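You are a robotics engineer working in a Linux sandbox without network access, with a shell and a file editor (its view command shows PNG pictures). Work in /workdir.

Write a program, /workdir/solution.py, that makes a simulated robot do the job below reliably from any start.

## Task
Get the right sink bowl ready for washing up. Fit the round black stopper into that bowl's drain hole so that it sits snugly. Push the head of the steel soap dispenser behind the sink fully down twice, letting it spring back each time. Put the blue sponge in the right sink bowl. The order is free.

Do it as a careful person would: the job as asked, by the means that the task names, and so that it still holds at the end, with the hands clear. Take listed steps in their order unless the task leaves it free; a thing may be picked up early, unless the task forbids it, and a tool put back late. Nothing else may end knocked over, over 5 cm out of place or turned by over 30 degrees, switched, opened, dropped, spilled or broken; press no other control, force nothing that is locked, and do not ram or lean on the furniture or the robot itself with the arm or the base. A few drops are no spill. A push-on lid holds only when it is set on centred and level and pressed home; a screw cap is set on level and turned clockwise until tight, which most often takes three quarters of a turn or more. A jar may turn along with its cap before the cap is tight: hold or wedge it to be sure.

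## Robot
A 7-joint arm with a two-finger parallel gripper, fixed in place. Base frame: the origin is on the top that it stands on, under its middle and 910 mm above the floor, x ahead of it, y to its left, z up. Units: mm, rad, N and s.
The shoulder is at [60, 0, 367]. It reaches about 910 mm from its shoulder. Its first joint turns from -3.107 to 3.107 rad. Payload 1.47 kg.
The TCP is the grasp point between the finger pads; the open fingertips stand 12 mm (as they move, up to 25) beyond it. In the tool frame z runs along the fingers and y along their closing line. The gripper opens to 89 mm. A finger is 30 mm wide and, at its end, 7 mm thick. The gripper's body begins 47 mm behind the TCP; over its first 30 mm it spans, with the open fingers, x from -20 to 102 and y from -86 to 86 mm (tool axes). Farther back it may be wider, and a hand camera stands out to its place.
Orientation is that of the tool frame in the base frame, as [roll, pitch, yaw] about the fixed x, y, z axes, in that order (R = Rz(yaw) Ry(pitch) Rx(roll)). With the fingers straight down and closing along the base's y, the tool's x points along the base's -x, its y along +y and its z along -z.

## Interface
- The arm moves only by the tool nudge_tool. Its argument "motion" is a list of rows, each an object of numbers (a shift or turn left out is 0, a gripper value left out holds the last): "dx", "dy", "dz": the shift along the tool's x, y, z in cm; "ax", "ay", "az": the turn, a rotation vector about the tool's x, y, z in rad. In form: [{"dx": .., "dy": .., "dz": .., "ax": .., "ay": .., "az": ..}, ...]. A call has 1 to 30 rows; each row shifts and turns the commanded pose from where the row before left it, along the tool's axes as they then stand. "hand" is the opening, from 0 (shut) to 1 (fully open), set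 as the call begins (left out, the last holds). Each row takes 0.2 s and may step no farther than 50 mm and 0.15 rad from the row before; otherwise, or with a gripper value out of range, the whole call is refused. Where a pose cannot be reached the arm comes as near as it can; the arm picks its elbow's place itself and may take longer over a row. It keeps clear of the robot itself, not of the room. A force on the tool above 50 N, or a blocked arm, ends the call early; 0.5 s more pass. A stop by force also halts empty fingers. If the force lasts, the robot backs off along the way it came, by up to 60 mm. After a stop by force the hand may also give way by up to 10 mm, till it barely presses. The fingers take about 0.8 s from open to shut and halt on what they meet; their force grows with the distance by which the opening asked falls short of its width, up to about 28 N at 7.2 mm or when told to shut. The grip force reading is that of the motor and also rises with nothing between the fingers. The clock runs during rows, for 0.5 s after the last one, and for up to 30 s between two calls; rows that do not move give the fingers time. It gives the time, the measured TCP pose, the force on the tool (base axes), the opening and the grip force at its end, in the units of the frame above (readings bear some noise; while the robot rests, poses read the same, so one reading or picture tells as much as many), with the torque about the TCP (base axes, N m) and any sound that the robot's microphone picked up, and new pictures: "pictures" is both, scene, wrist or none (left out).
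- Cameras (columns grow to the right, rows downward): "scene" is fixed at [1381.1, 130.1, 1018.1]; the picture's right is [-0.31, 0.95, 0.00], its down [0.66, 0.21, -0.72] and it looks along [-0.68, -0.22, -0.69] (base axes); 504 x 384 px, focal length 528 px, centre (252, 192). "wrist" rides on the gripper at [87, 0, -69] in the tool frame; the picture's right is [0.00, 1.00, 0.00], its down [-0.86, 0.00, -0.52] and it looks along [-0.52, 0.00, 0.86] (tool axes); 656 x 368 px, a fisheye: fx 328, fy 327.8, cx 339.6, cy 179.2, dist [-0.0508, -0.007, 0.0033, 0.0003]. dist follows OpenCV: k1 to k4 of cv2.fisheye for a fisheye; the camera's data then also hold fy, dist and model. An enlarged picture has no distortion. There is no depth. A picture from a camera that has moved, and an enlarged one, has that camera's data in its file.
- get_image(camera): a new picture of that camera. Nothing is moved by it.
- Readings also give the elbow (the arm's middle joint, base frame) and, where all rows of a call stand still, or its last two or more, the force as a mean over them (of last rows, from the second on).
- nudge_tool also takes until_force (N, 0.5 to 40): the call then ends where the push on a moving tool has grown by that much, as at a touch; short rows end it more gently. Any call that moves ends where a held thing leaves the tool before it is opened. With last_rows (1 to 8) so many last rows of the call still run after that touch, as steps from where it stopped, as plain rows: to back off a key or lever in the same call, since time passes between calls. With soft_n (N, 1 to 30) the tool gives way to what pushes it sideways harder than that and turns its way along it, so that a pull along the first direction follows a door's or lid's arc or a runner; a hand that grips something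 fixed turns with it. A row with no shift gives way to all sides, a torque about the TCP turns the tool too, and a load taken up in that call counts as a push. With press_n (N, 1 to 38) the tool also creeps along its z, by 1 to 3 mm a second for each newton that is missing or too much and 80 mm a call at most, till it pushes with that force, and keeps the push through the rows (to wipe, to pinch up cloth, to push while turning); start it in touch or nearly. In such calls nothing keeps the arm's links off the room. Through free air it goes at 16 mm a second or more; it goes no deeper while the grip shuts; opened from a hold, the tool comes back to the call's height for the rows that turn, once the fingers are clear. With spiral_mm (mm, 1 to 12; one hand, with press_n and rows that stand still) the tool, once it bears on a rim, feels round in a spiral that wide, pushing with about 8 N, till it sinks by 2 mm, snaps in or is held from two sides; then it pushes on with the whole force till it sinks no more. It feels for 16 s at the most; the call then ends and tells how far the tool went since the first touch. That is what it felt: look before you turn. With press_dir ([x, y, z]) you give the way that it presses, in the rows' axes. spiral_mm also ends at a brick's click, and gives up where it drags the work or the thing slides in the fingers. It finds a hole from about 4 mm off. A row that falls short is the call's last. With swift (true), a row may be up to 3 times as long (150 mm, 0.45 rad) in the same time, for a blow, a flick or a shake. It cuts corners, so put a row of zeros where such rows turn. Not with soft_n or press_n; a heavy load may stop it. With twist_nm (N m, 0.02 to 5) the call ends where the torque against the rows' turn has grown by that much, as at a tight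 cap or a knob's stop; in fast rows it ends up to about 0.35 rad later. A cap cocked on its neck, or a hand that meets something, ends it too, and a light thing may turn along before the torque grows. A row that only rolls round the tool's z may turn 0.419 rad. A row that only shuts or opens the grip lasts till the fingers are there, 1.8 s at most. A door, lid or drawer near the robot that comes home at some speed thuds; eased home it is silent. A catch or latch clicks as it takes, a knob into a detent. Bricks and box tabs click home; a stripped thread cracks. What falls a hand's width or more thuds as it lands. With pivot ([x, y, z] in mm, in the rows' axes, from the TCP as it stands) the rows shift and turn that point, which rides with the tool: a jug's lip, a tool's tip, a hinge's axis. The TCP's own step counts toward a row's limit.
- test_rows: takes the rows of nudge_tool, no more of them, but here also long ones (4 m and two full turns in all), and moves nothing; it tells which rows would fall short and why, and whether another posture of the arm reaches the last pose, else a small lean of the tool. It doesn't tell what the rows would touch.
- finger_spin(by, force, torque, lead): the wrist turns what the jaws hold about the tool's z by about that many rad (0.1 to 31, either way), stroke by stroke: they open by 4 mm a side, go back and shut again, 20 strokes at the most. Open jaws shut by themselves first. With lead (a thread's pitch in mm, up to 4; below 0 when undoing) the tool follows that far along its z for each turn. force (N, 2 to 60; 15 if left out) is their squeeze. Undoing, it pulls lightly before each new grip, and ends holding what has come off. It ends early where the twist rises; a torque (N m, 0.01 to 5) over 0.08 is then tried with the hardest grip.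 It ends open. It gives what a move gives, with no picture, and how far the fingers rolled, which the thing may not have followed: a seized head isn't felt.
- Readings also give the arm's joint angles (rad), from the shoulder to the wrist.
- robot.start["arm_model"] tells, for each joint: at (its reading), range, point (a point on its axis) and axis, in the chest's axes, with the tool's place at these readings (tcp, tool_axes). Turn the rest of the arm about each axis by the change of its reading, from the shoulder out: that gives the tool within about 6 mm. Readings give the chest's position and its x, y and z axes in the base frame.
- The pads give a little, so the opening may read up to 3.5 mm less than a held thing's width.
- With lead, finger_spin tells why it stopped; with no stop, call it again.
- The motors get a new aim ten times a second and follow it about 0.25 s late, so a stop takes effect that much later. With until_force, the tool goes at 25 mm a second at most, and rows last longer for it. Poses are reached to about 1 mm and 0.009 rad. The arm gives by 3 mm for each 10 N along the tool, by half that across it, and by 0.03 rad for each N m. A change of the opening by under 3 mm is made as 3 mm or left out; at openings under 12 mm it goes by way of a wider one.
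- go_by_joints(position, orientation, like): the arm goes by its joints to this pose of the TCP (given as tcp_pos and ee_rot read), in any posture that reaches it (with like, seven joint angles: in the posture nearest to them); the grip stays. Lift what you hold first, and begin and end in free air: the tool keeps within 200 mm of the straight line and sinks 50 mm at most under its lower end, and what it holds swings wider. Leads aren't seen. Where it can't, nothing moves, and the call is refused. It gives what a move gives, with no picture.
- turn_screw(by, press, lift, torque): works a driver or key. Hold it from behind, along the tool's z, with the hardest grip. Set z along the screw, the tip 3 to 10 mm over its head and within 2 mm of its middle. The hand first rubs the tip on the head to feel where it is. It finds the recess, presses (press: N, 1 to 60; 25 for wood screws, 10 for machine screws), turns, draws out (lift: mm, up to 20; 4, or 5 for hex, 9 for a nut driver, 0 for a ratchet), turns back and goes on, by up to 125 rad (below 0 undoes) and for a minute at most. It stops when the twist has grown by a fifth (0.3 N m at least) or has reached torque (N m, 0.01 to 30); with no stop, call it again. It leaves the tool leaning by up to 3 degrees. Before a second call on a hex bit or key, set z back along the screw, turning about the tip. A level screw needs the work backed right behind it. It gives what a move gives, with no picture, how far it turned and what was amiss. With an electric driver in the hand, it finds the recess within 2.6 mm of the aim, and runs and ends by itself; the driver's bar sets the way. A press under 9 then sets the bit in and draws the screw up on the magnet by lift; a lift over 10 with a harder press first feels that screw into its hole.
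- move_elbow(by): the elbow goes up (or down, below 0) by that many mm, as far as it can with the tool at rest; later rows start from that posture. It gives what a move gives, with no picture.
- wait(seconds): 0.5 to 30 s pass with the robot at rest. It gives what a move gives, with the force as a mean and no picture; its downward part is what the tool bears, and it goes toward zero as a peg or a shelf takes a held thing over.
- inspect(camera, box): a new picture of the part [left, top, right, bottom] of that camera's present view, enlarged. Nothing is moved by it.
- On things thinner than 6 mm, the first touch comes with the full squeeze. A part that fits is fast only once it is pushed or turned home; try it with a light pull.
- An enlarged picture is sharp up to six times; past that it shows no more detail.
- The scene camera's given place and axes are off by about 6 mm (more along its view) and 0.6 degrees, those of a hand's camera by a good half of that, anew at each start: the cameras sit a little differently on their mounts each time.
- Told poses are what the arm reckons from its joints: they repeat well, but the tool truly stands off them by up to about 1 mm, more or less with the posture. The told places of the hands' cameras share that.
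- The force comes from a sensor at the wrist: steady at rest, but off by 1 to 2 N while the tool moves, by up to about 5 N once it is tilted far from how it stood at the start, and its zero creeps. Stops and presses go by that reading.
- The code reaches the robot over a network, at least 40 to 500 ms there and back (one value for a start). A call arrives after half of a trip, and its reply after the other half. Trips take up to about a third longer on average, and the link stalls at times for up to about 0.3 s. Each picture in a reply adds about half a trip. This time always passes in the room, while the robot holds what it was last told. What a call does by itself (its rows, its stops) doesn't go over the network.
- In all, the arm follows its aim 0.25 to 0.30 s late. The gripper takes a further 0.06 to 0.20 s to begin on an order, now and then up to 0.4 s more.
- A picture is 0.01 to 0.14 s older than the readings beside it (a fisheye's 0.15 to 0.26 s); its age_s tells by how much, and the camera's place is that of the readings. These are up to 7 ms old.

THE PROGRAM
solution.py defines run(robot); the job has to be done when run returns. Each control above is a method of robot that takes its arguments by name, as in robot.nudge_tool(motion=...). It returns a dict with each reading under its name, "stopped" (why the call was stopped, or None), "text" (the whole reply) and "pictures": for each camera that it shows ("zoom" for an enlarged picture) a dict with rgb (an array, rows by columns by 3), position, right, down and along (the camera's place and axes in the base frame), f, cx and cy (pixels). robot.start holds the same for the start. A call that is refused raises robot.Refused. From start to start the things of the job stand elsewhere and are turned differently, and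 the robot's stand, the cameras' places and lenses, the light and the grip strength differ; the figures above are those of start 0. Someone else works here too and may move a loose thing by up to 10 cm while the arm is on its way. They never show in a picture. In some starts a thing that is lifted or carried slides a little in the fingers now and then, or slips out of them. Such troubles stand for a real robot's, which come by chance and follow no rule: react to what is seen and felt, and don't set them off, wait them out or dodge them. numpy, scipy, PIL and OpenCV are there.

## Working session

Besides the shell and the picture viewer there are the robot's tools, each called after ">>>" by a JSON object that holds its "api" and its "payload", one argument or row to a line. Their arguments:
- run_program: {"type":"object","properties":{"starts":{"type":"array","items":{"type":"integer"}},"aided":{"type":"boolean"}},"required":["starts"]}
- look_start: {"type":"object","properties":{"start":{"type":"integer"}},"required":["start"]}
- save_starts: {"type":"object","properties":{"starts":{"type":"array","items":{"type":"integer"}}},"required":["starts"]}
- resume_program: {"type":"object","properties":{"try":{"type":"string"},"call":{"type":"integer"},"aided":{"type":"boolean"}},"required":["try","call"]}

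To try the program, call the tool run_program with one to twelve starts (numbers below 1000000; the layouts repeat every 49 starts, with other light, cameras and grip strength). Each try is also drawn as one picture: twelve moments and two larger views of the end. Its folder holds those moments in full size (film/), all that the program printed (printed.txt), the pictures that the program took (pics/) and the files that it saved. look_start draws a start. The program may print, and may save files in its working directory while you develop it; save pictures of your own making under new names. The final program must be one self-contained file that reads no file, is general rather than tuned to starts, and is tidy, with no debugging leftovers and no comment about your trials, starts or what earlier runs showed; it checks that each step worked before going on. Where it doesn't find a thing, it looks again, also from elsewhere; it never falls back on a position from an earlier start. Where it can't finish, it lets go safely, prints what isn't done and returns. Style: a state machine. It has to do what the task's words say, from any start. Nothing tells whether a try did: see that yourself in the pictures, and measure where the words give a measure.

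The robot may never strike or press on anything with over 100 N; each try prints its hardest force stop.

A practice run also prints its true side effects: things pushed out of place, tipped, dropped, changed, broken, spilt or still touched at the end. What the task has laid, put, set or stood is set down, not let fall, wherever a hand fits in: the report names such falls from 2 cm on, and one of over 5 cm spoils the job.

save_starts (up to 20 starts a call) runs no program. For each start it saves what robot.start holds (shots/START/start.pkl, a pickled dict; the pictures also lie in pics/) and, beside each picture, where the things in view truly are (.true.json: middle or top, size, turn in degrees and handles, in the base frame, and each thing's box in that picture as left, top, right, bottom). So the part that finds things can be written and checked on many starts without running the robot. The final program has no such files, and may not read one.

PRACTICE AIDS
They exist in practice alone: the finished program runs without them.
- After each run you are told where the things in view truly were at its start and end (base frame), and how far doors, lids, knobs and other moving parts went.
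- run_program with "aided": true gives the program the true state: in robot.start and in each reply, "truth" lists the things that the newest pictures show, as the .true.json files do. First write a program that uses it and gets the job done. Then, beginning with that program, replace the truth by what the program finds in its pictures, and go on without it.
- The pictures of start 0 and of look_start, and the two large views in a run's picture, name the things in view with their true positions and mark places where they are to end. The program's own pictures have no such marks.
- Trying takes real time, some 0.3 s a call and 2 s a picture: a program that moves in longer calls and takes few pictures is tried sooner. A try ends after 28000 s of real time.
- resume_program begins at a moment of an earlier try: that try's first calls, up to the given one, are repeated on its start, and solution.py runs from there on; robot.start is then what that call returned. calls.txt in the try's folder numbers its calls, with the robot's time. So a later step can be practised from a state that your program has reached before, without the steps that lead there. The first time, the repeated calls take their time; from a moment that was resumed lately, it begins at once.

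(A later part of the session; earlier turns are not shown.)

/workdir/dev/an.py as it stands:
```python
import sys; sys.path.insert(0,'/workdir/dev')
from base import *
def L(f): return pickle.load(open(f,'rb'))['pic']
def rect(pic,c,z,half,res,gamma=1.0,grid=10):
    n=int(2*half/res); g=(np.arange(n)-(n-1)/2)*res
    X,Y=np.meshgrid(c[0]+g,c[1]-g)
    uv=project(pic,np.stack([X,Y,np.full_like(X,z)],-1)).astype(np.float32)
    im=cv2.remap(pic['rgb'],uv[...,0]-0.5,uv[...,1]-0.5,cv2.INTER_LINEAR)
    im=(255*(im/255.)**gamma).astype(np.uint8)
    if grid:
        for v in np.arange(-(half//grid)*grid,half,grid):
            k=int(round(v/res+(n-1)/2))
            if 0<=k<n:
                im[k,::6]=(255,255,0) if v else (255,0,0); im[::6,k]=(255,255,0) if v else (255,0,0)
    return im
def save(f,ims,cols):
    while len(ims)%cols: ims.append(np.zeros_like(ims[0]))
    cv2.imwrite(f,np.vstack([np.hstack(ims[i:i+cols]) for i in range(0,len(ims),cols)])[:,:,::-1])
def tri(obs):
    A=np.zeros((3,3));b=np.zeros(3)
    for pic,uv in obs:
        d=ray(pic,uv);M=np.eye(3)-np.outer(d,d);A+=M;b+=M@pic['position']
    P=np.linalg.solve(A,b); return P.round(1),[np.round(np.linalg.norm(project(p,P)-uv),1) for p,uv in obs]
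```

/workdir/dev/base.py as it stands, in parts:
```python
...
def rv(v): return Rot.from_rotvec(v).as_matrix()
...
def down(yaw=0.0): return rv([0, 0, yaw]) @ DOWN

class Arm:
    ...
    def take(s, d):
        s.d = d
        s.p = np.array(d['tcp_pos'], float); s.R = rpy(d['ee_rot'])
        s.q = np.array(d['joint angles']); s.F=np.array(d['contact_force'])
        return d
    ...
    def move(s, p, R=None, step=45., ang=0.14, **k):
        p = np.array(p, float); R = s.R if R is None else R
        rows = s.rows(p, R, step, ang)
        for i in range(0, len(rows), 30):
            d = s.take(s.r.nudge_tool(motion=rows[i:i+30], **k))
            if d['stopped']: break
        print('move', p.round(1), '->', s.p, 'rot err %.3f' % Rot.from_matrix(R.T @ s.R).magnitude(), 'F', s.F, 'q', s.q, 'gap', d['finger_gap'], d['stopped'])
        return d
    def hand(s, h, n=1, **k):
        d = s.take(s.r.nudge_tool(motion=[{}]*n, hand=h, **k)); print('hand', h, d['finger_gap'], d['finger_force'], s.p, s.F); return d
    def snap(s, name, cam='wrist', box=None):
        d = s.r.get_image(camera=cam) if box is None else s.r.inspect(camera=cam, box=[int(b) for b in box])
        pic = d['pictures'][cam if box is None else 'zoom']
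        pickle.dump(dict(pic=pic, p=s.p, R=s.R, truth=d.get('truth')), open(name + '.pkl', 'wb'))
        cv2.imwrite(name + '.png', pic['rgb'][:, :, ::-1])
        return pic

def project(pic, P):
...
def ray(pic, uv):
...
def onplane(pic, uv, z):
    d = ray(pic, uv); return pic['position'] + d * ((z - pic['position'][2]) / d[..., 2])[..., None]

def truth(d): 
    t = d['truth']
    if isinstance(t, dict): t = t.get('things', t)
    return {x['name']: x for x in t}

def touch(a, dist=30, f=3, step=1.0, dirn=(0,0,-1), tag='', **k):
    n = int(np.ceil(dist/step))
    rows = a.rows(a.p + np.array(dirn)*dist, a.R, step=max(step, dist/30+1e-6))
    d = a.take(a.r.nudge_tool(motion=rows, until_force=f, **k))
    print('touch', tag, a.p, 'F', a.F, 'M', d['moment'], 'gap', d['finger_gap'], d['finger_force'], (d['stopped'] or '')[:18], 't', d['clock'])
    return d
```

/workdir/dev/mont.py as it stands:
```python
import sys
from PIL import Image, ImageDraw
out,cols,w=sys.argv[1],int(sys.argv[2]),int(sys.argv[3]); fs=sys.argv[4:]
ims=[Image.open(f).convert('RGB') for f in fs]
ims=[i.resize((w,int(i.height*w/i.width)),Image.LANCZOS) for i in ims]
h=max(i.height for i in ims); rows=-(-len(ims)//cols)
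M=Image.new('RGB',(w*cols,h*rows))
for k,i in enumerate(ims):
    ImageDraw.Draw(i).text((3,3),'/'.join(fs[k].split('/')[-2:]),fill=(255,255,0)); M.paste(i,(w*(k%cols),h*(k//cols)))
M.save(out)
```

View /tmp/a.png

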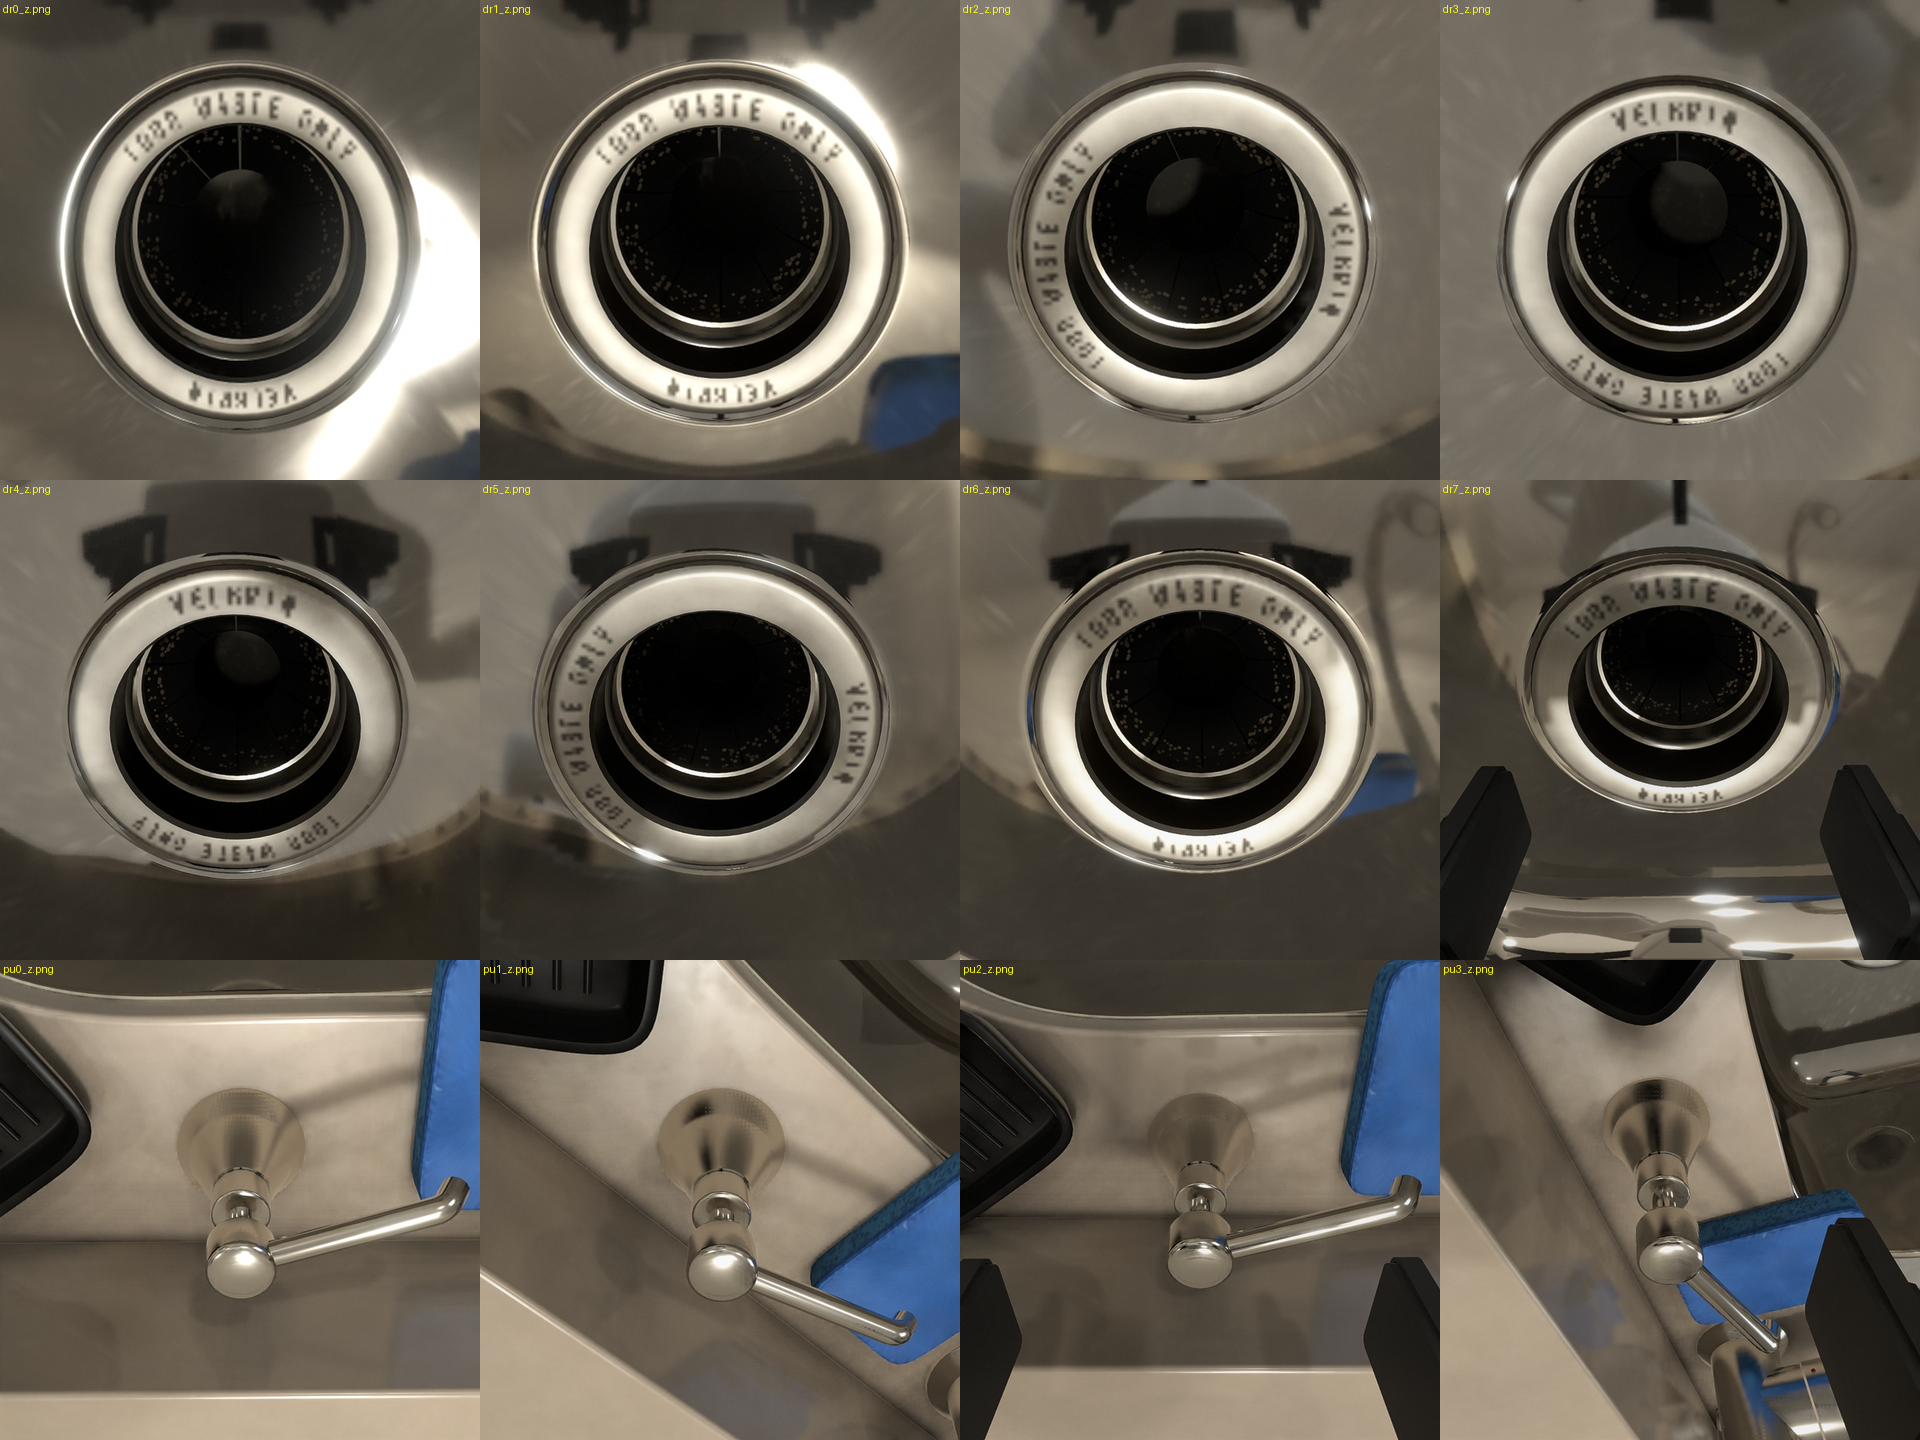

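```bash
cd /workdir; cat >> dev/an.py <<'E'
from scipy.optimize import least_squares
from scipy.ndimage import map_coordinates, gaussian_filter, gaussian_filter1d
def corr(pic,m):
    A=np.array([pic['right'],pic['down'],pic['along']],float); u,_,vt=np.linalg.svd(A); A=u@vt
    q=dict(pic); q['position']=np.array(pic['position'])+A.T@m[:3]; B=rv(m[3:]).T@A
    q['right'],q['down'],q['along']=B; return q
def gray(pic,s=0.8): return gaussian_filter(np.log(pic['rgb'].astype(np.float32).mean(2)+12),s)
def samp(g,uv): return map_coordinates(g,[uv[...,1]-0.5,uv[...,0]-0.5],order=1,mode='constant',cval=np.nan)
def ring_edges(pic,c,r0,r1,sign,n=90,g=None):
    g=gray(pic) if g is None else g
    a=np.arange(n)*2*np.pi/n; r=np.arange(r0,r1,0.1)
    P=np.array(c)+np.stack([np.cos(a),np.sin(a),0*a],-1)[:,None]*r[None,:,None]
    uv=project(pic,P); v=gaussian_filter1d(samp(g,uv),2,axis=1,order=1)*sign
    ok=np.isfinite(v).all(1); k=np.nan_to_num(v).argmax(1)
    return uv[np.arange(n),k][ok]
E
cat > /tmp/cal.py <<'E'
import sys; sys.path.insert(0,'/workdir/dev')
from an import *
import itertools
pics=[L(f'/workdir/runs/008_start6/dr{i}_z.pkl') for i in range(8)]
c0=np.array([521,-202,-222.])
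def fit(idx,E,fixr=None):
    def res(x):
        out=[]
        for i in idx:
            p=corr(pics[i],x[4:]*[1,1,1,.001,.001,.001]); P=onplane(p,E[i],x[2]); out.append((np.linalg.norm(P[:,:2]-x[:2],axis=1)-(fixr or x[3]))/0.5)
        return np.concatenate(out+[x[4:]/[3,3,5,5,5,5]])
    s=least_squares(res,np.r_[c0,43,np.zeros(6)],loss='soft_l1',f_scale=1.0); return s.x,np.median(abs(s.fun))*.5
E=[ring_edges(p,c0,36,50,1) for p in pics]
x,e=fit(range(8),E); print(x.round(2),e)
m=x[4:]*[1,1,1,.001,.001,.001]
E=[ring_edges(corr(p,m),x[:3],x[3]-2,x[3]+2,1) for p in pics]
x,e=fit(range(8),E); print(x.round(2),e); np.save('/workdir/runs/008_start6/m.npy',x[4:]*[1,1,1,.001,.001,.001])
for idx in([0,1,3],[1,3,4,6],[1,2,3],[0,4,6],[0,2,4,7],[1,4,7]):
    y,e=fit(idx,E,x[3]); print(idx,y.round(2),e.round(3))
m=x[4:]*[1,1,1,.001,.001,.001]
ims=[rect(corr(L(f'/workdir/runs/008_start6/{f}_z.pkl'),m),x[:2],z,70,0.25,0.6) for f,z in(('dr0',x[2]),('dr4',x[2]),('end',-220))]
save('/tmp/a.png',ims,3)
E
python3 /tmp/cal.py
```

```text
[ 521.41 -201.05 -224.99   43.      4.24   -1.36    3.72    1.53  -14.51
   26.42] 0.7002239223646747
[ 521.47 -200.91 -227.45   43.49    4.99   -3.15    4.46   -0.53  -18.4
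   34.48] 0.2606740169645647
[0, 1, 3] [ 5.2122e+02 -2.0081e+02 -2.2141e+02  3.6280e+01  6.7000e-01 -5.5000e-01
 -9.2000e-01 -1.4600e+00  1.0900e+00  4.0000e-01] 0.079
[1, 3, 4, 6] [ 521.41 -200.94 -223.18   54.85    2.06   -1.45    1.79   -0.78   -2.81
    0.61] 0.212
[1, 2, 3] [ 5.2127e+02 -2.0087e+02 -2.2326e+02  5.0050e+01  5.7000e-01 -1.3000e+00
  9.7000e-01 -8.9000e-01  1.3000e+00  1.5000e-01] 0.096
[0, 4, 6] [ 5.2166e+02 -2.0113e+02 -2.2040e+02  4.5350e+01  1.2800e+00 -2.1000e-01
 -3.3000e-01 -1.4900e+00  8.3000e-01  2.5000e-01] 0.182
[0, 2, 4, 7] [ 5.2127e+02 -2.0110e+02 -2.2326e+02  6.8800e+01  3.4000e+00 -1.1900e+00
  2.6000e-01 -1.6600e+00 -8.9700e+00  1.4700e+01] 0.285
[1, 4, 7] [ 5.2140e+02 -2.0097e+02 -2.2158e+02  5.7070e+01  2.6200e+00 -2.0000e-01
 -8.0000e-01 -7.6000e-01 -4.1800e+00  2.2300e+00] 0.401
```

View /tmp/a.png

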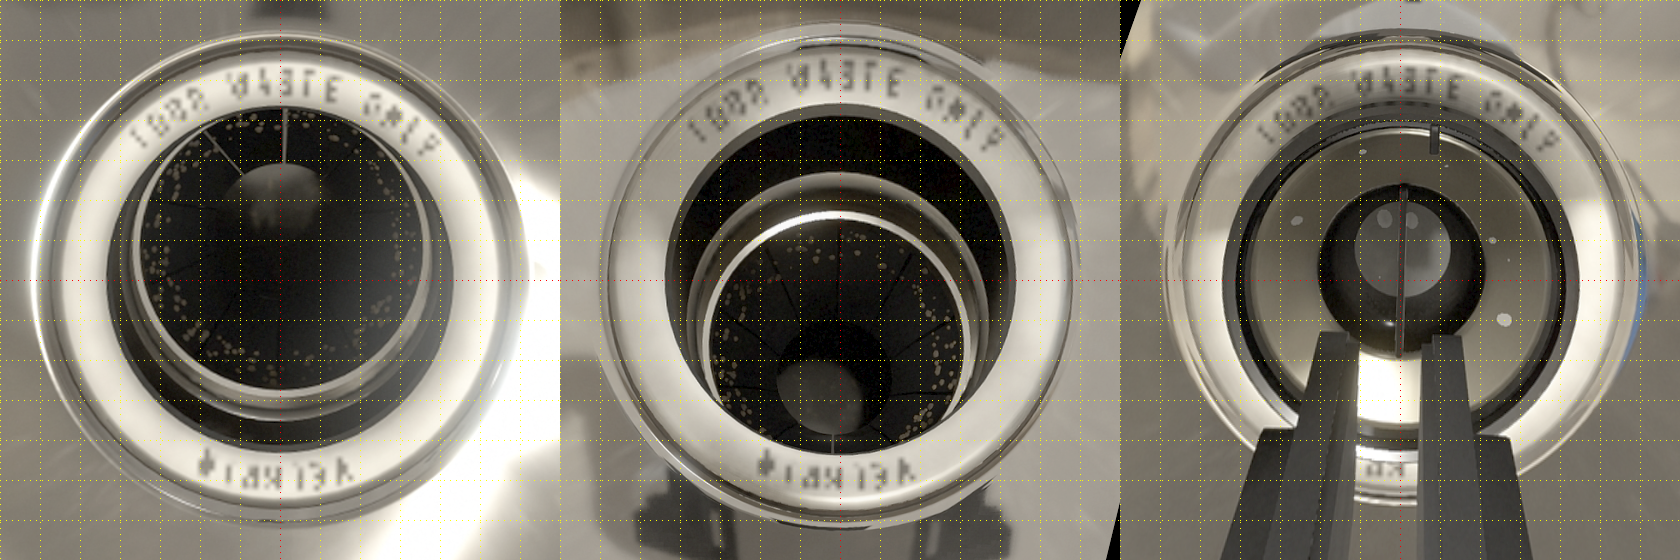

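```bash
cd /workdir; cat > /tmp/cal.py <<'E'
import sys; sys.path.insert(0,'/workdir/dev')
from an import *
np.set_printoptions(suppress=True,precision=2,linewidth=150)
D=[pickle.load(open(f'/workdir/runs/008_start6/dr{i}_z.pkl','rb')) for i in range(8)]
for d in D:
    pic=d['pic']; c=np.array([521,-202,-222.])
    for w in (6,2,1):
        E=ring_edges(pic,c,43-w,43+w,1)
        def res(x):
            n=np.array([x[3],x[4],1]); r=ray(pic,E); P=pic['position']+r*((x[:3]-pic['position'])@n/(r@n))[:,None]
            return np.r_[(np.linalg.norm(P-x[:3],axis=1)-43)/.1,x[3:]/.005]
        s=least_squares(res,np.r_[c,0,0],loss='cauchy'); c=s.x[:3]
    A=np.array([pic['right'],pic['down'],pic['along']])
    print(c,s.x[3:]*1000,'res %.3f %.3f'%(np.median(abs(s.fun))*.1,np.percentile(abs(s.fun),85)*.1),'cam',A@(c-pic['position']),'mount',d['R'].T@(pic['position']-d['p']), pic['f'])
E
python3 /tmp/cal.py
```

```text
[ 519.89 -199.9  -217.33] [-0.9  -1.35] res 0.006 0.030 cam [  -0.05 -179.24  519.25] mount [ 86.3   -0.02 -69.7 ] 2068.0
[ 520.12 -199.79 -217.83] [ 1.11 -0.62] res 0.034 0.061 cam [ -0.26 -76.1  347.97] mount [ 85.84   0.34 -69.63] 1439.5
[ 522.5  -200.   -217.52] [ 0.19 -0.51] res 0.008 0.022 cam [ -1.94 -75.74 348.55] mount [ 87.49   1.39 -69.71] 1439.5
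[ 522.34 -201.88 -217.67] [ 4.24 -0.73] res 0.021 0.062 cam [ -0.42 -72.53 350.  ] mount [ 87.71  -1.08 -69.93] 1443.7
[ 523.13 -202.36 -217.98] [ 3.93 -1.  ] res 0.033 0.055 cam [ -2.86 -13.83 211.28] mount [ 87.3    0.08 -70.  ] 838.1
[ 520.84 -199.42 -225.05] [10.99 -1.79] res 0.069 0.648 cam [ -3.54 -17.8  217.13] mount [ 87.26   0.95 -69.87] 832.8
[ 520.27 -199.9  -217.93] [ 0.54 -4.13] res 0.015 0.046 cam [ -2.29 -15.97 210.23] mount [ 86.04   1.21 -69.92] 832.8
[ 520.2  -200.22 -217.95] [-0.49 -4.  ] res 0.027 0.069 cam [ -1.03  11.86 143.96] mount [ 85.64  -0.6  -69.03] 499.8
```

```bash
cd /workdir; cat >> dev/an.py <<'E'
np.set_printoptions(suppress=True,precision=2,linewidth=150)
def lin(pic,s=0.8): return gaussian_filter(pic['rgb'].astype(np.float32).mean(2),s)
def fit_circle(pic,c,r,sign,g,ws=(4,2,1),tilt=.005):
    c=np.array(c,float)
    for w in ws:
        E=ring_edges(pic,c,r-w,r+w,sign,g=g)
        def res(x):
            n=np.array([x[3],x[4],1]); d=ray(pic,E); P=pic['position']+d*((x[:3]-pic['position'])@n/(d@n))[:,None]
            return np.r_[(np.linalg.norm(P-x[:3],axis=1)-r)/.1,x[3:]/tilt]
        s=least_squares(res,np.r_[c,0,0],loss='cauchy'); c=s.x[:3]
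    return c,s.x[3:]*1000,np.percentile(abs(s.fun),[50,85])*.1
E
cat > /tmp/cal.py <<'E'
import sys; sys.path.insert(0,'/workdir/dev')
from an import *
for f in ['008_start6/dr%d'%i for i in range(8)]+['006_start6/d%d'%i for i in (1,2,3)]:
    p=L(f'/workdir/runs/{f}_z.pkl'); print(f,*fit_circle(p,[521,-201,-218],43,1,lin(p)))
for f,c in [('006_start6/s%d'%i,[563,54,22]) for i in (1,2,3,4)]+[('008_start6/end',[521,-201,-215])]:
    p=L(f'/workdir/runs/{f}_z.pkl'); print(f,'outer',*fit_circle(p,c,44.5,1,lin(p)),'cup',*fit_circle(p,np.array(c)-[0,0,3],22,1,gray(p)))
E
python3 /tmp/cal.py
cat > dev/e4.py <<'E'
def run(robot):
    a = Arm(robot)
    T = truth(robot.start)
    S = np.array(T['sink stopper']['centre']); D = np.array(T['disposer mouth']['top']); P=np.array(T['soap pump']['handles'][0])
    tr = lambda n='sink stopper': print('   ', truth(robot.get_image(camera='scene')).get(n))
    def zoom(name, P, r, cam='wrist'):
        pic = a.snap(name, cam)
        u = project(pic, P); h = r * pic['f'] / np.linalg.norm(P - pic['position'])
        H,W=pic['rgb'].shape[:2]; z = a.snap(name + '_z', cam, [max(0,u[0]-h), max(0,u[1]-h), min(W,u[0]+h), min(H,u[1]+h)])
    def canon(p, R):
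        az = np.arctan2(p[1], p[0]-60); psi = np.arctan2(R[1,0], R[0,0]) - az; psi=(psi+np.pi)%(2*np.pi)-np.pi
        d = a.take(robot.go_by_joints(position=[float(x) for x in p], orientation=[float(x) for x in Rot.from_matrix(R).as_euler('xyz')], like=[az, 0, 0, 1.9, 0, 1.3, -psi]))
    canon([450,-120,300], down(-np.pi/2))
    for i,(p,yaw,tilt) in enumerate([([500,-150,420],-90,-.3),([600,-100,400],-90,-.3),([640,-50,250],-90,0),([520,-250,300],-90,-.5),([400,-250,350],-45,0),([560,-250,120],-90,0),([650,-120,100],-90,0),([420,-100,450],-180,.5)]):
        a.move(p, down(np.radians(yaw)) @ rv([0,tilt,0])); a.hand(1,2); a.snap('k%d'%i); a.snap('k%d_z'%i, box=[130,0,530,368])
    yaw = np.radians(T['sink stopper']['yaw'] + 90); yaw = (yaw + np.pi) % np.pi - np.pi
    R = down(yaw); S0 = np.array([S[0], S[1], 0])
    a.move(S0+[0,0,200], R, hand=0.12); 
    a.move(S0+[0,0,45], R); touch(a, 30, f=3, tag='straddle')
    d = a.hand(0, 4)
    a.move(a.p+[0,0,150], R, step=15)
    c = robot.start['pictures']['scene']['position']
    p = np.array([560,50,260.]); v = c - p; v /= np.linalg.norm(v); h = np.array([v[0],v[1],0]); h/=np.linalg.norm(h)
    a.move(p, R)
    ax = np.cross([0,0,-1], h); el = np.arcsin(v[2])
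    for i, t in enumerate((el, el+0.6)):
        a.move(p, rv(ax*t) @ R); a.hand(0,2); zoom('side%d'%i, a.p+a.R[:,2]*10, 65, 'scene'); zoom('sidew%d'%i, a.p+a.R[:,2]*10, 200, 'scene'); tr()
    a.move(p, R); a.move([D[0]+30, D[1]+50, 70], R); a.hand(0.12, 5); print(a.d['text'][-200:]); tr(); zoom('drop', D, 150)
E
cat dev/base.py dev/e4.py > solution.py
```

```text
008_start6/dr0 [ 519.89 -199.76 -216.66] [0.2 0.1] [0. 0.]
008_start6/dr1 [ 520.1  -199.67 -217.48] [ 1.11 -0.78] [0.01 0.04]
008_start6/dr2 [ 522.6  -200.   -217.23] [ 0.89 -0.45] [0.01 0.02]
008_start6/dr3 [ 522.34 -201.97 -217.45] [ 3.58 -2.13] [0.02 0.06]
008_start6/dr4 [ 523.13 -202.45 -217.84] [ 3.28 -1.74] [0.02 0.06]
008_start6/dr5 [ 522.91 -199.53 -217.57] [ 1.61 -1.31] [0.02 0.05]
008_start6/dr6 [ 520.28 -199.82 -217.86] [ 0.23 -0.84] [0.01 0.02]
008_start6/dr7 [ 520.22 -200.18 -217.93] [ 0.21 -2.17] [0.02 0.07]
006_start6/d1 [ 520.28 -203.04 -216.4 ] [ 0.87 -3.62] [0.03 0.06]
006_start6/d2 [ 520.3  -200.23 -217.49] [ 0.33 -0.14] [0.01 0.02]
006_start6/d3 [ 520.19 -200.35 -217.82] [-0.41 -1.29] [0.01 0.07]
006_start6/s1 outer [562.66  52.61  21.06] [-14.08 -11.99] [0.05 0.33] cup [563.35  52.75  14.56] [ 14.81 -10.02] [0.03 0.1 ]
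006_start6/s2 outer [562.6   52.66  23.12] [-15.34  -2.03] [0.09 0.19] cup [563.81  52.61  16.79] [ 1.81 -9.41] [0.03 0.13]
006_start6/s3 outer [562.51  52.02  22.58] [-0.1  -0.97] [0.   0.01] cup [562.54  52.01  16.52] [ 2.83 -1.04] [0.01 0.1 ]
006_start6/s4 outer [562.59  53.16  23.21] [-0.88  0.12] [0.1  0.82] cup [565.07  53.19  17.19] [-1.02 -2.19] [0.05 0.13]
008_start6/end outer [ 519.84 -201.13 -214.  ] [ 0.68 21.68] [0.09 0.62] cup [ 519.84 -202.73 -220.73] [3.09 6.66] [0.07 0.17]
```

>>> {"api": "run_program", "payload": {
  "starts": [6],
  "aided": true
}}

```text
start 6: the program ran to its end; ended at 75 s after 59 calls; force stops 0; side effects: stopper on the floor; stopper was dropped, not set down; picture: runs/009_start6/film.png
truly, at the start (base frame, mm): sink stopper middle [563.0, 54.0, 9.0], turned -63.0 degrees; disposer mouth top [521.0, -202.0, -238.0], turned -180.0 degrees; soap pump middle [535.0, -420.0, 81.0], slid to -0.0 (shut 0.0, open 14.0); scrub sponge middle [631.0, -392.0, 10.0]; right sink bowl top [527.0, -175.0, -224.0], turned -180.0 degrees
truly, at the end (base frame, mm): disposer mouth top [521.0, -202.0, -238.0], turned -180.0 degrees; soap pump middle [535.0, -420.0, 81.0], slid to -0.0 (shut 0.0, open 14.0); scrub sponge middle [631.0, -392.0, 10.0]; right sink bowl top [527.0, -175.0, -224.0], turned -180.0 degrees; soap pump collar middle [519.0, -426.0, 49.0], turned to 0.0 degrees (shut 0.0, open 70.0); tap lever middle [723.0, -366.0, 122.0], turned to 0.0 degrees (shut 0.0, open 30.0); tap heat knob middle [723.0, -374.0, 50.0], turned to 0.0 degrees (shut 0.0, open 60.0); soap dish middle [393.0, -412.0, 10.0], turned -180.0 degrees; round trivet middle [227.0, -188.0, 3.0], turned -180.0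 degrees; tap spout middle [723.0, -332.0, 315.0], turned to 0.0 degrees (shut -50.0, open 50.0); strainer basket middle [832.0, -179.0, -212.0], turned 180.0 degrees; white bowl middle [865.0, -87.0, -187.0], turned -180.0 degrees; dish brush middle [889.0, -453.0, 20.0], turned -177.0 degrees; disposer button middle [175.0, -380.0, 13.0], slid to -0.0 (shut 0.0, open 6.0)
truly, parts that move: soap pump slides from 0 (shut) to 14 (open) mm: -0 at the start, -0 to -0 on the way, -0 at the end; tap spout turns from -50 (shut) to 50 (open) degrees: 0 at the start, 0 to 0 on the way, 0 at the end; soap pump collar turns from 0 (shut) to 70 (open) degrees: 0 at the start, 0 to 0 on the way, 0 at the end; tap lever turns from 0 (shut) to 30 (open) degrees: 0 at the start, 0 to 0 on the way, 0 at the end; tap heat knob turns from 0 (shut) to 60 (open) degrees: 0 at the start, 0 to 0 on the way, 0 at the end; disposer button slides from 0 (shut) to 6 (open) mm: -0 at the start, -0 to -0 on the way, -0 at the end
 -120.    99.8] [-0.1  0.1 -0.1]
move [ 420. -100.  450.] -> [419.4 -98.7 449.8] rot err 0.006 F [0.1 0.1 0.5] q [-0.215 -0.744 -0.099  2.494  0.091  0.911 -0.342] gap 88.8 None
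hand 1 88.8 0.0 [419.7 -99.  449.4] [-0.1  0.2  0.2]
move [563.  54. 200.] -> [563.6  54.8 200.3] rot err 0.006 F [0.1 0.1 0. ] q [ 0.003  0.286  0.108  2.068 -0.037  0.787 -0.333] gap 10.8 None
move [563.  54.  45.] -> [564.2  53.7  46.2] rot err 0.008 F [0. 0. 0.] q [ 0.03   0.637  0.07   2.075 -0.096  0.424 -0.3  ] gap 10.8 None
touch straddle [564.9  53.8  29. ] F [-0.2  0.3  0.7] M [-0.04, 0.03, 0.0] gap 10.8 0.0 stopped in row 21: t 48.0
hand 0 2.8 24.2 [564.   54.2  29.1] [-0.1  0.1  0.2]
move [564.   54.2 179.1] -> [565.1  54.5 179.2] rot err 0.006 F [ 0.2  0.  -0.6] q [ 0.007  0.332  0.105  2.073 -0.054  0.742 -0.328] gap 2.8 None
move [560.  50. 260.] -> [559.3  49.8 260.1] rot err 0.008 F [ 0.4  0.1 -0.7] q [-0.005  0.178  0.11   2.025 -0.028  0.939 -0.344] gap 2.8 None
move [560.  50. 260.] -> [560.1  50.7 260.8] rot err 0.216 F [-0.1  0.  -0.2] q [-0.274  0.194  0.129  2.108  0.822  0.993 -1.14 ] gap 0.0 stopped in row 6: the held thing left the tool; the commanded pose is now the measured one
hand 0 0.0 21.7 [560.   50.7 260.6] [-0.2 -0.1 -0.4]
    {'name': 'sink stopper', 'centre': [889.0, 176.0, -901.0], 'size': [89.0, 89.0, 17.0], 'yaw': 48.0, 'tilt': 0, 'foot_top_z': [-910.0, -893.0]}
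move [560.  50. 260.] -> [560.1  49.7 260.3] rot err 0.003 F [-0.5 -0.1 -0.1] q [-0.553  0.569  0.164  2.007  1.299  1.562 -1.658] gap 0.0 None
hand 0 0.0 21.9 [560.   49.9 260.1] [-0.5 -0.1 -0.3]
    {'name': 'sink stopper', 'centre': [889.0, 176.0, -901.0], 'size': [89.0, 89.0, 17.0], 'yaw': 48.0, 'tilt': 0, 'foot_top_z': [-910.0, -893.0]}
move [560.  50. 260.] -> [559.1  50.1 260.4] rot err 0.005 F [ 0.   0.  -0.1] q [ 2.000e-03  1.750e-01  1.030e-01  2.028e+00 -2.300e-02  9.340e-01
 -3.540e-01] gap 0.0 None
move [ 551. -152.   70.] -> [ 551.4 -152.8   69.4] rot err 0.005 F [0.1 0.  0. ] q [-2.900e-01  5.930e-01 -1.000e-02  2.051e+00  2.000e-03  4.990e-01
 -7.710e-01] gap 0.0 None
hand 0.12 10.8 0.0 [ 551.4 -152.7   69.4] [ 0.2 -0.1  0.1]
.499, -0.771]
elbow: [258.9, -59.9, 580.9]
joints allow a turn about the tool's z of: [4.538, -2.967]
chest position: [0.0, -0.0, 367.2]
chest axes: [[1.0, 0.0, 0.0], [0.0, 1.0, 0.0], [0.0, 0.0, 1.0]]
    {'name': 'sink stopper', 'centre': [889.0, 176.0, -901.0], 'size': [89.0, 89.0, 17.0], 'yaw': 48.0, 'tilt': 0, 'foot_top_z': [-910.0, -893.0]}
```

```bash
cd /workdir/runs/009_start6; ls film; sed -n 28,42p calls.txt; python3 ../../dev/mont.py /tmp/a.png 4 480 k[0-7]_z.png
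```

```text
00_0s.png
01_12s.png
02_17s.png
03_27s.png
04_43s.png
05_50s.png
06_58s.png
07_59s.png
08_64s.png
09_66s.png
10_71s.png
11_75s.png
28 31.6 s get_image
29 32.2 s inspect
30 35.7 s nudge_tool
31 37.0 s nudge_tool
32 37.3 s get_image
33 37.8 s inspect
34 40.7 s nudge_tool
35 43.1 s nudge_tool
36 48.0 s nudge_tool
37 50.1 s nudge_tool
38 52.9 s nudge_tool
39 54.1 s nudge_tool
40 56.3 s nudge_tool
41 57.5 s nudge_tool
42 57.9 s get_image
```

View /workdir/runs/009_start6/film.png

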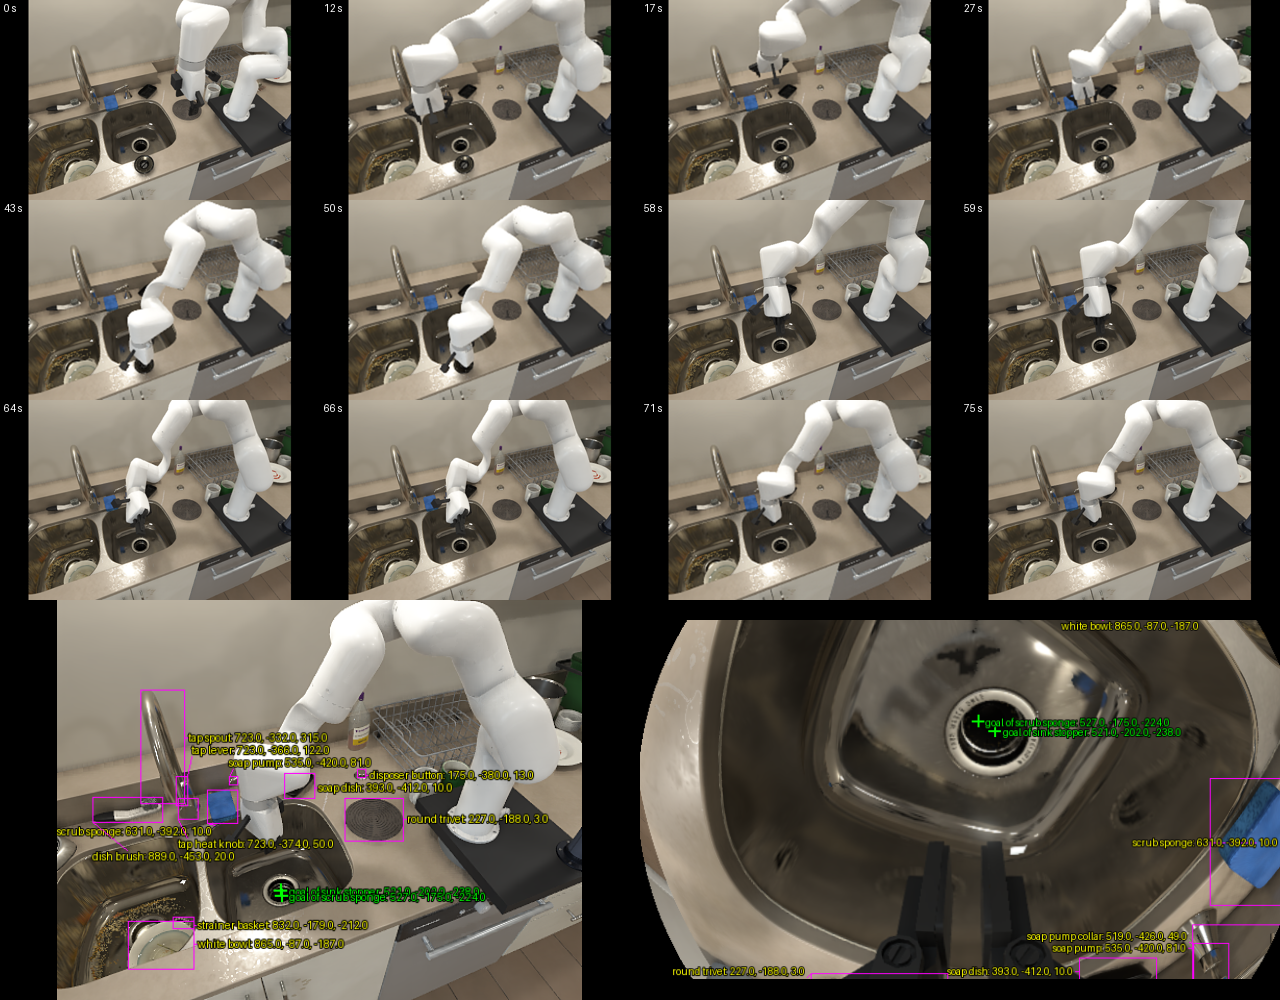

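View /tmp/a.png

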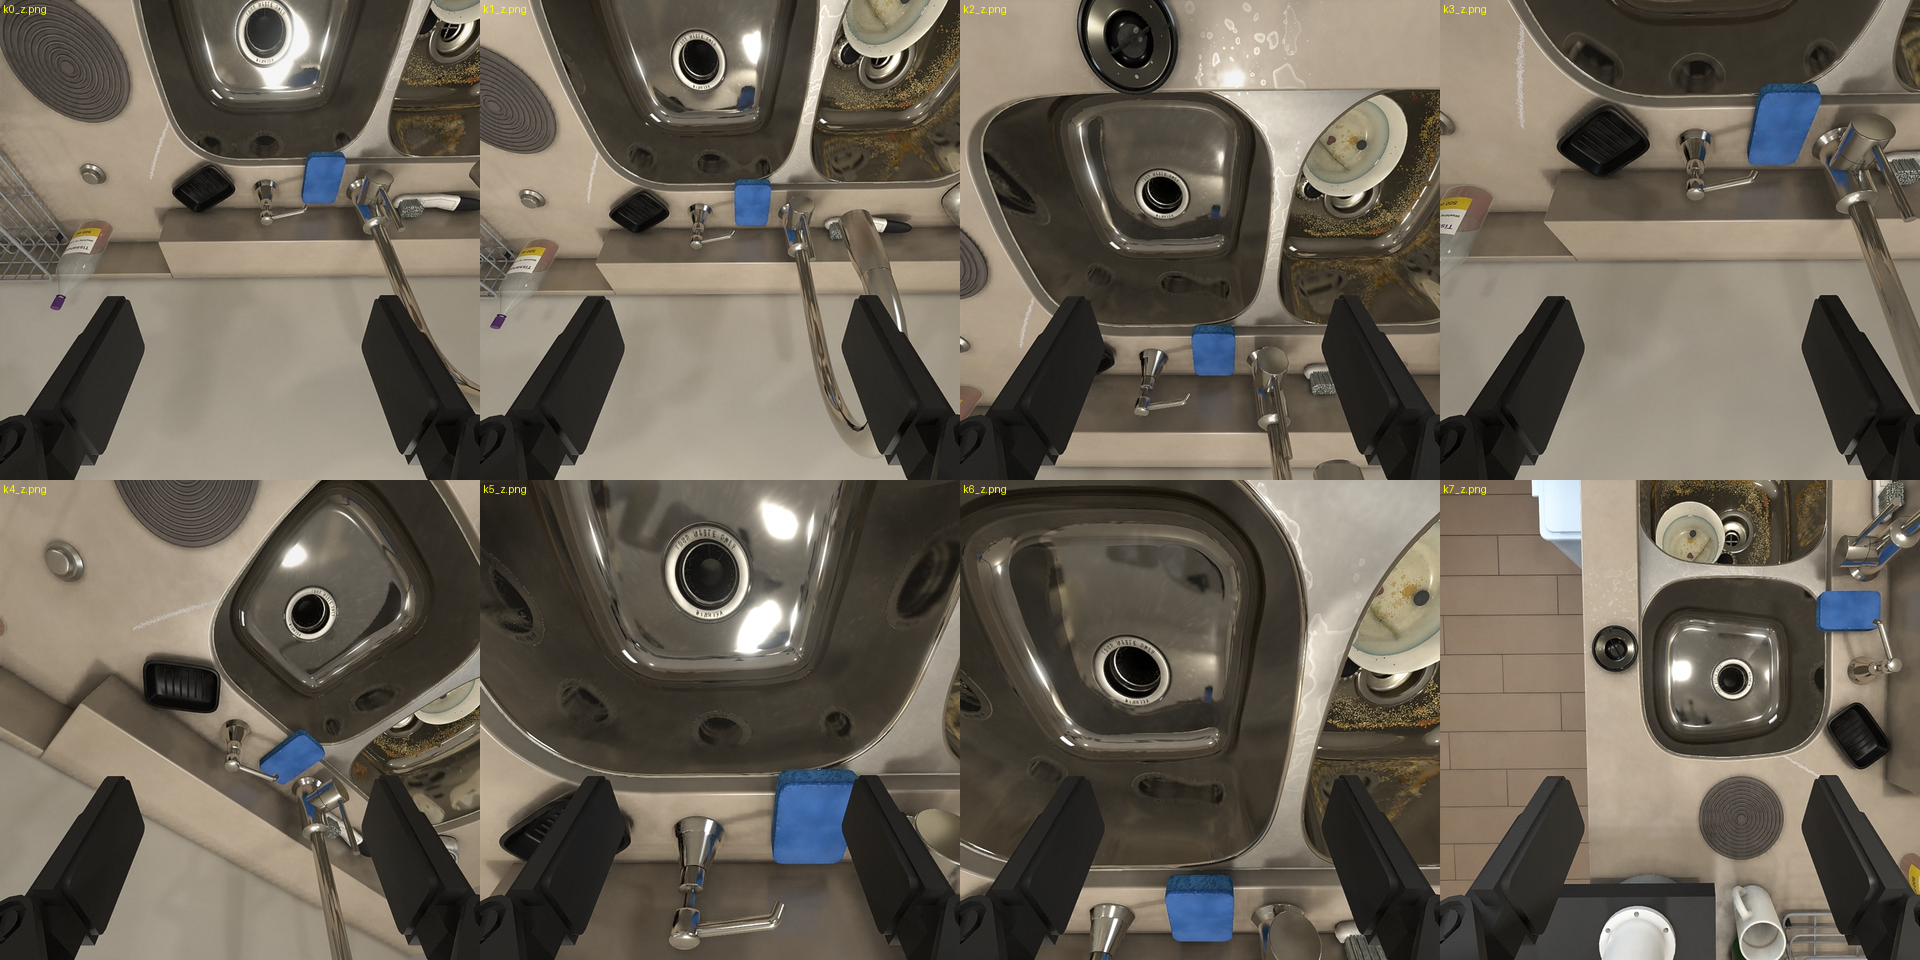

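```bash
cd /workdir; cat > /tmp/m.py <<'E'
import sys; sys.path.insert(0,'/workdir/dev')
from an import *
def C(f):
    d=pickle.load(open(f,'rb')); p=dict(d['pic']); p['position']=p['position']+d['R']@[-1.2,0.7,5.5]; return p
k=lambda i:C(f'/workdir/runs/009_start6/k{i}_z.pkl')
a=rect(k(7),[521,-202],0,400,1.0,0.7,50); b=rect(k(7),[521,-202],-224,200,.5,0.7,50)
save('/tmp/a.png',[a,b],2)
s=k(0)['rgb'].shape; f=s[1]/480; print(s)
def uv(i,x,y): return (k(i),np.array([x-480*(i%4),y-480*(i//4)])*f)
print('ledge top front corner',tri([uv(0,159,241),uv(1,596,262),uv(3,1545,219),uv(4,76,703)]))
print('ledge top back corner',tri([uv(0,174,277),uv(1,612,293),uv(3,1573,262),uv(4,41,753)]))
print('pump head',tri([uv(0,266,219),uv(1,696,244),uv(3,1695,192),uv(4,232,765),uv(5,684,934),uv(7,1894,665)]))
print('pump spout tip',tri([uv(0,305,206),uv(1,734,232),uv(3,1755,171),uv(5,779,903)]))
print('knob face',tri([uv(3,1874,126),uv(2,1270,360),uv(6,1297,936)]))
E
python3 /tmp/m.py; python3 - <<'E'
import sys; sys.path.insert(0,'/workdir/dev')
from an import *
# mean orthographic projection of scene pictures onto the tap's plane
ims=[]
acc=[];
import json
for s in (0,4,5,8,11,22,36,41,45,52,57,7,20):
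    p=pickle.load(open(f'/workdir/shots/{s}/start.pkl','rb'))['pictures']['scene']
    D=[t for t in json.load(open(f'/workdir/shots/{s}/pics/000_scene.true.json'))['things'] if t['name']=='right sink bowl'][0]['top']
    Y,Z=np.meshgrid(np.arange(-600,-100.),np.arange(450,-50.,-1))
    uv=project(p,np.stack([np.full_like(Y,D[0]+196),Y,Z],-1)).astype(np.float32)
    im=cv2.remap(p['rgb'],uv[...,0]-.5,uv[...,1]-.5,cv2.INTER_LINEAR); im[::50,::5]=(255,255,0); im[::5,::50]=(255,255,0); acc.append(im)
save('/tmp/b.png',[acc[3],acc[4],acc[6]],3)
E
```

```text
(656, 656, 3)
ledge top front corner (array([ 297.2, -489.2,   91. ]), [np.float64(1.3), np.float64(0.4), np.float64(1.5), np.float64(1.8)])
ledge top back corner (array([ 306.4, -586.4,  113.4]), [np.float64(3.8), np.float64(0.9), np.float64(2.1), np.float64(4.3)])
pump head (array([ 519.8, -425.4,   90.7]), [np.float64(1.3), np.float64(0.9), np.float64(1.0), np.float64(0.7), np.float64(1.3), np.float64(1.6)])
pump spout tip (array([ 593.6, -402.5,   77.7]), [np.float64(1.4), np.float64(2.0), np.float64(2.4), np.float64(1.3)])
knob face (array([ 724.3, -354.7,   50.8]), [np.float64(0.7), np.float64(3.1), np.float64(4.6)])
```

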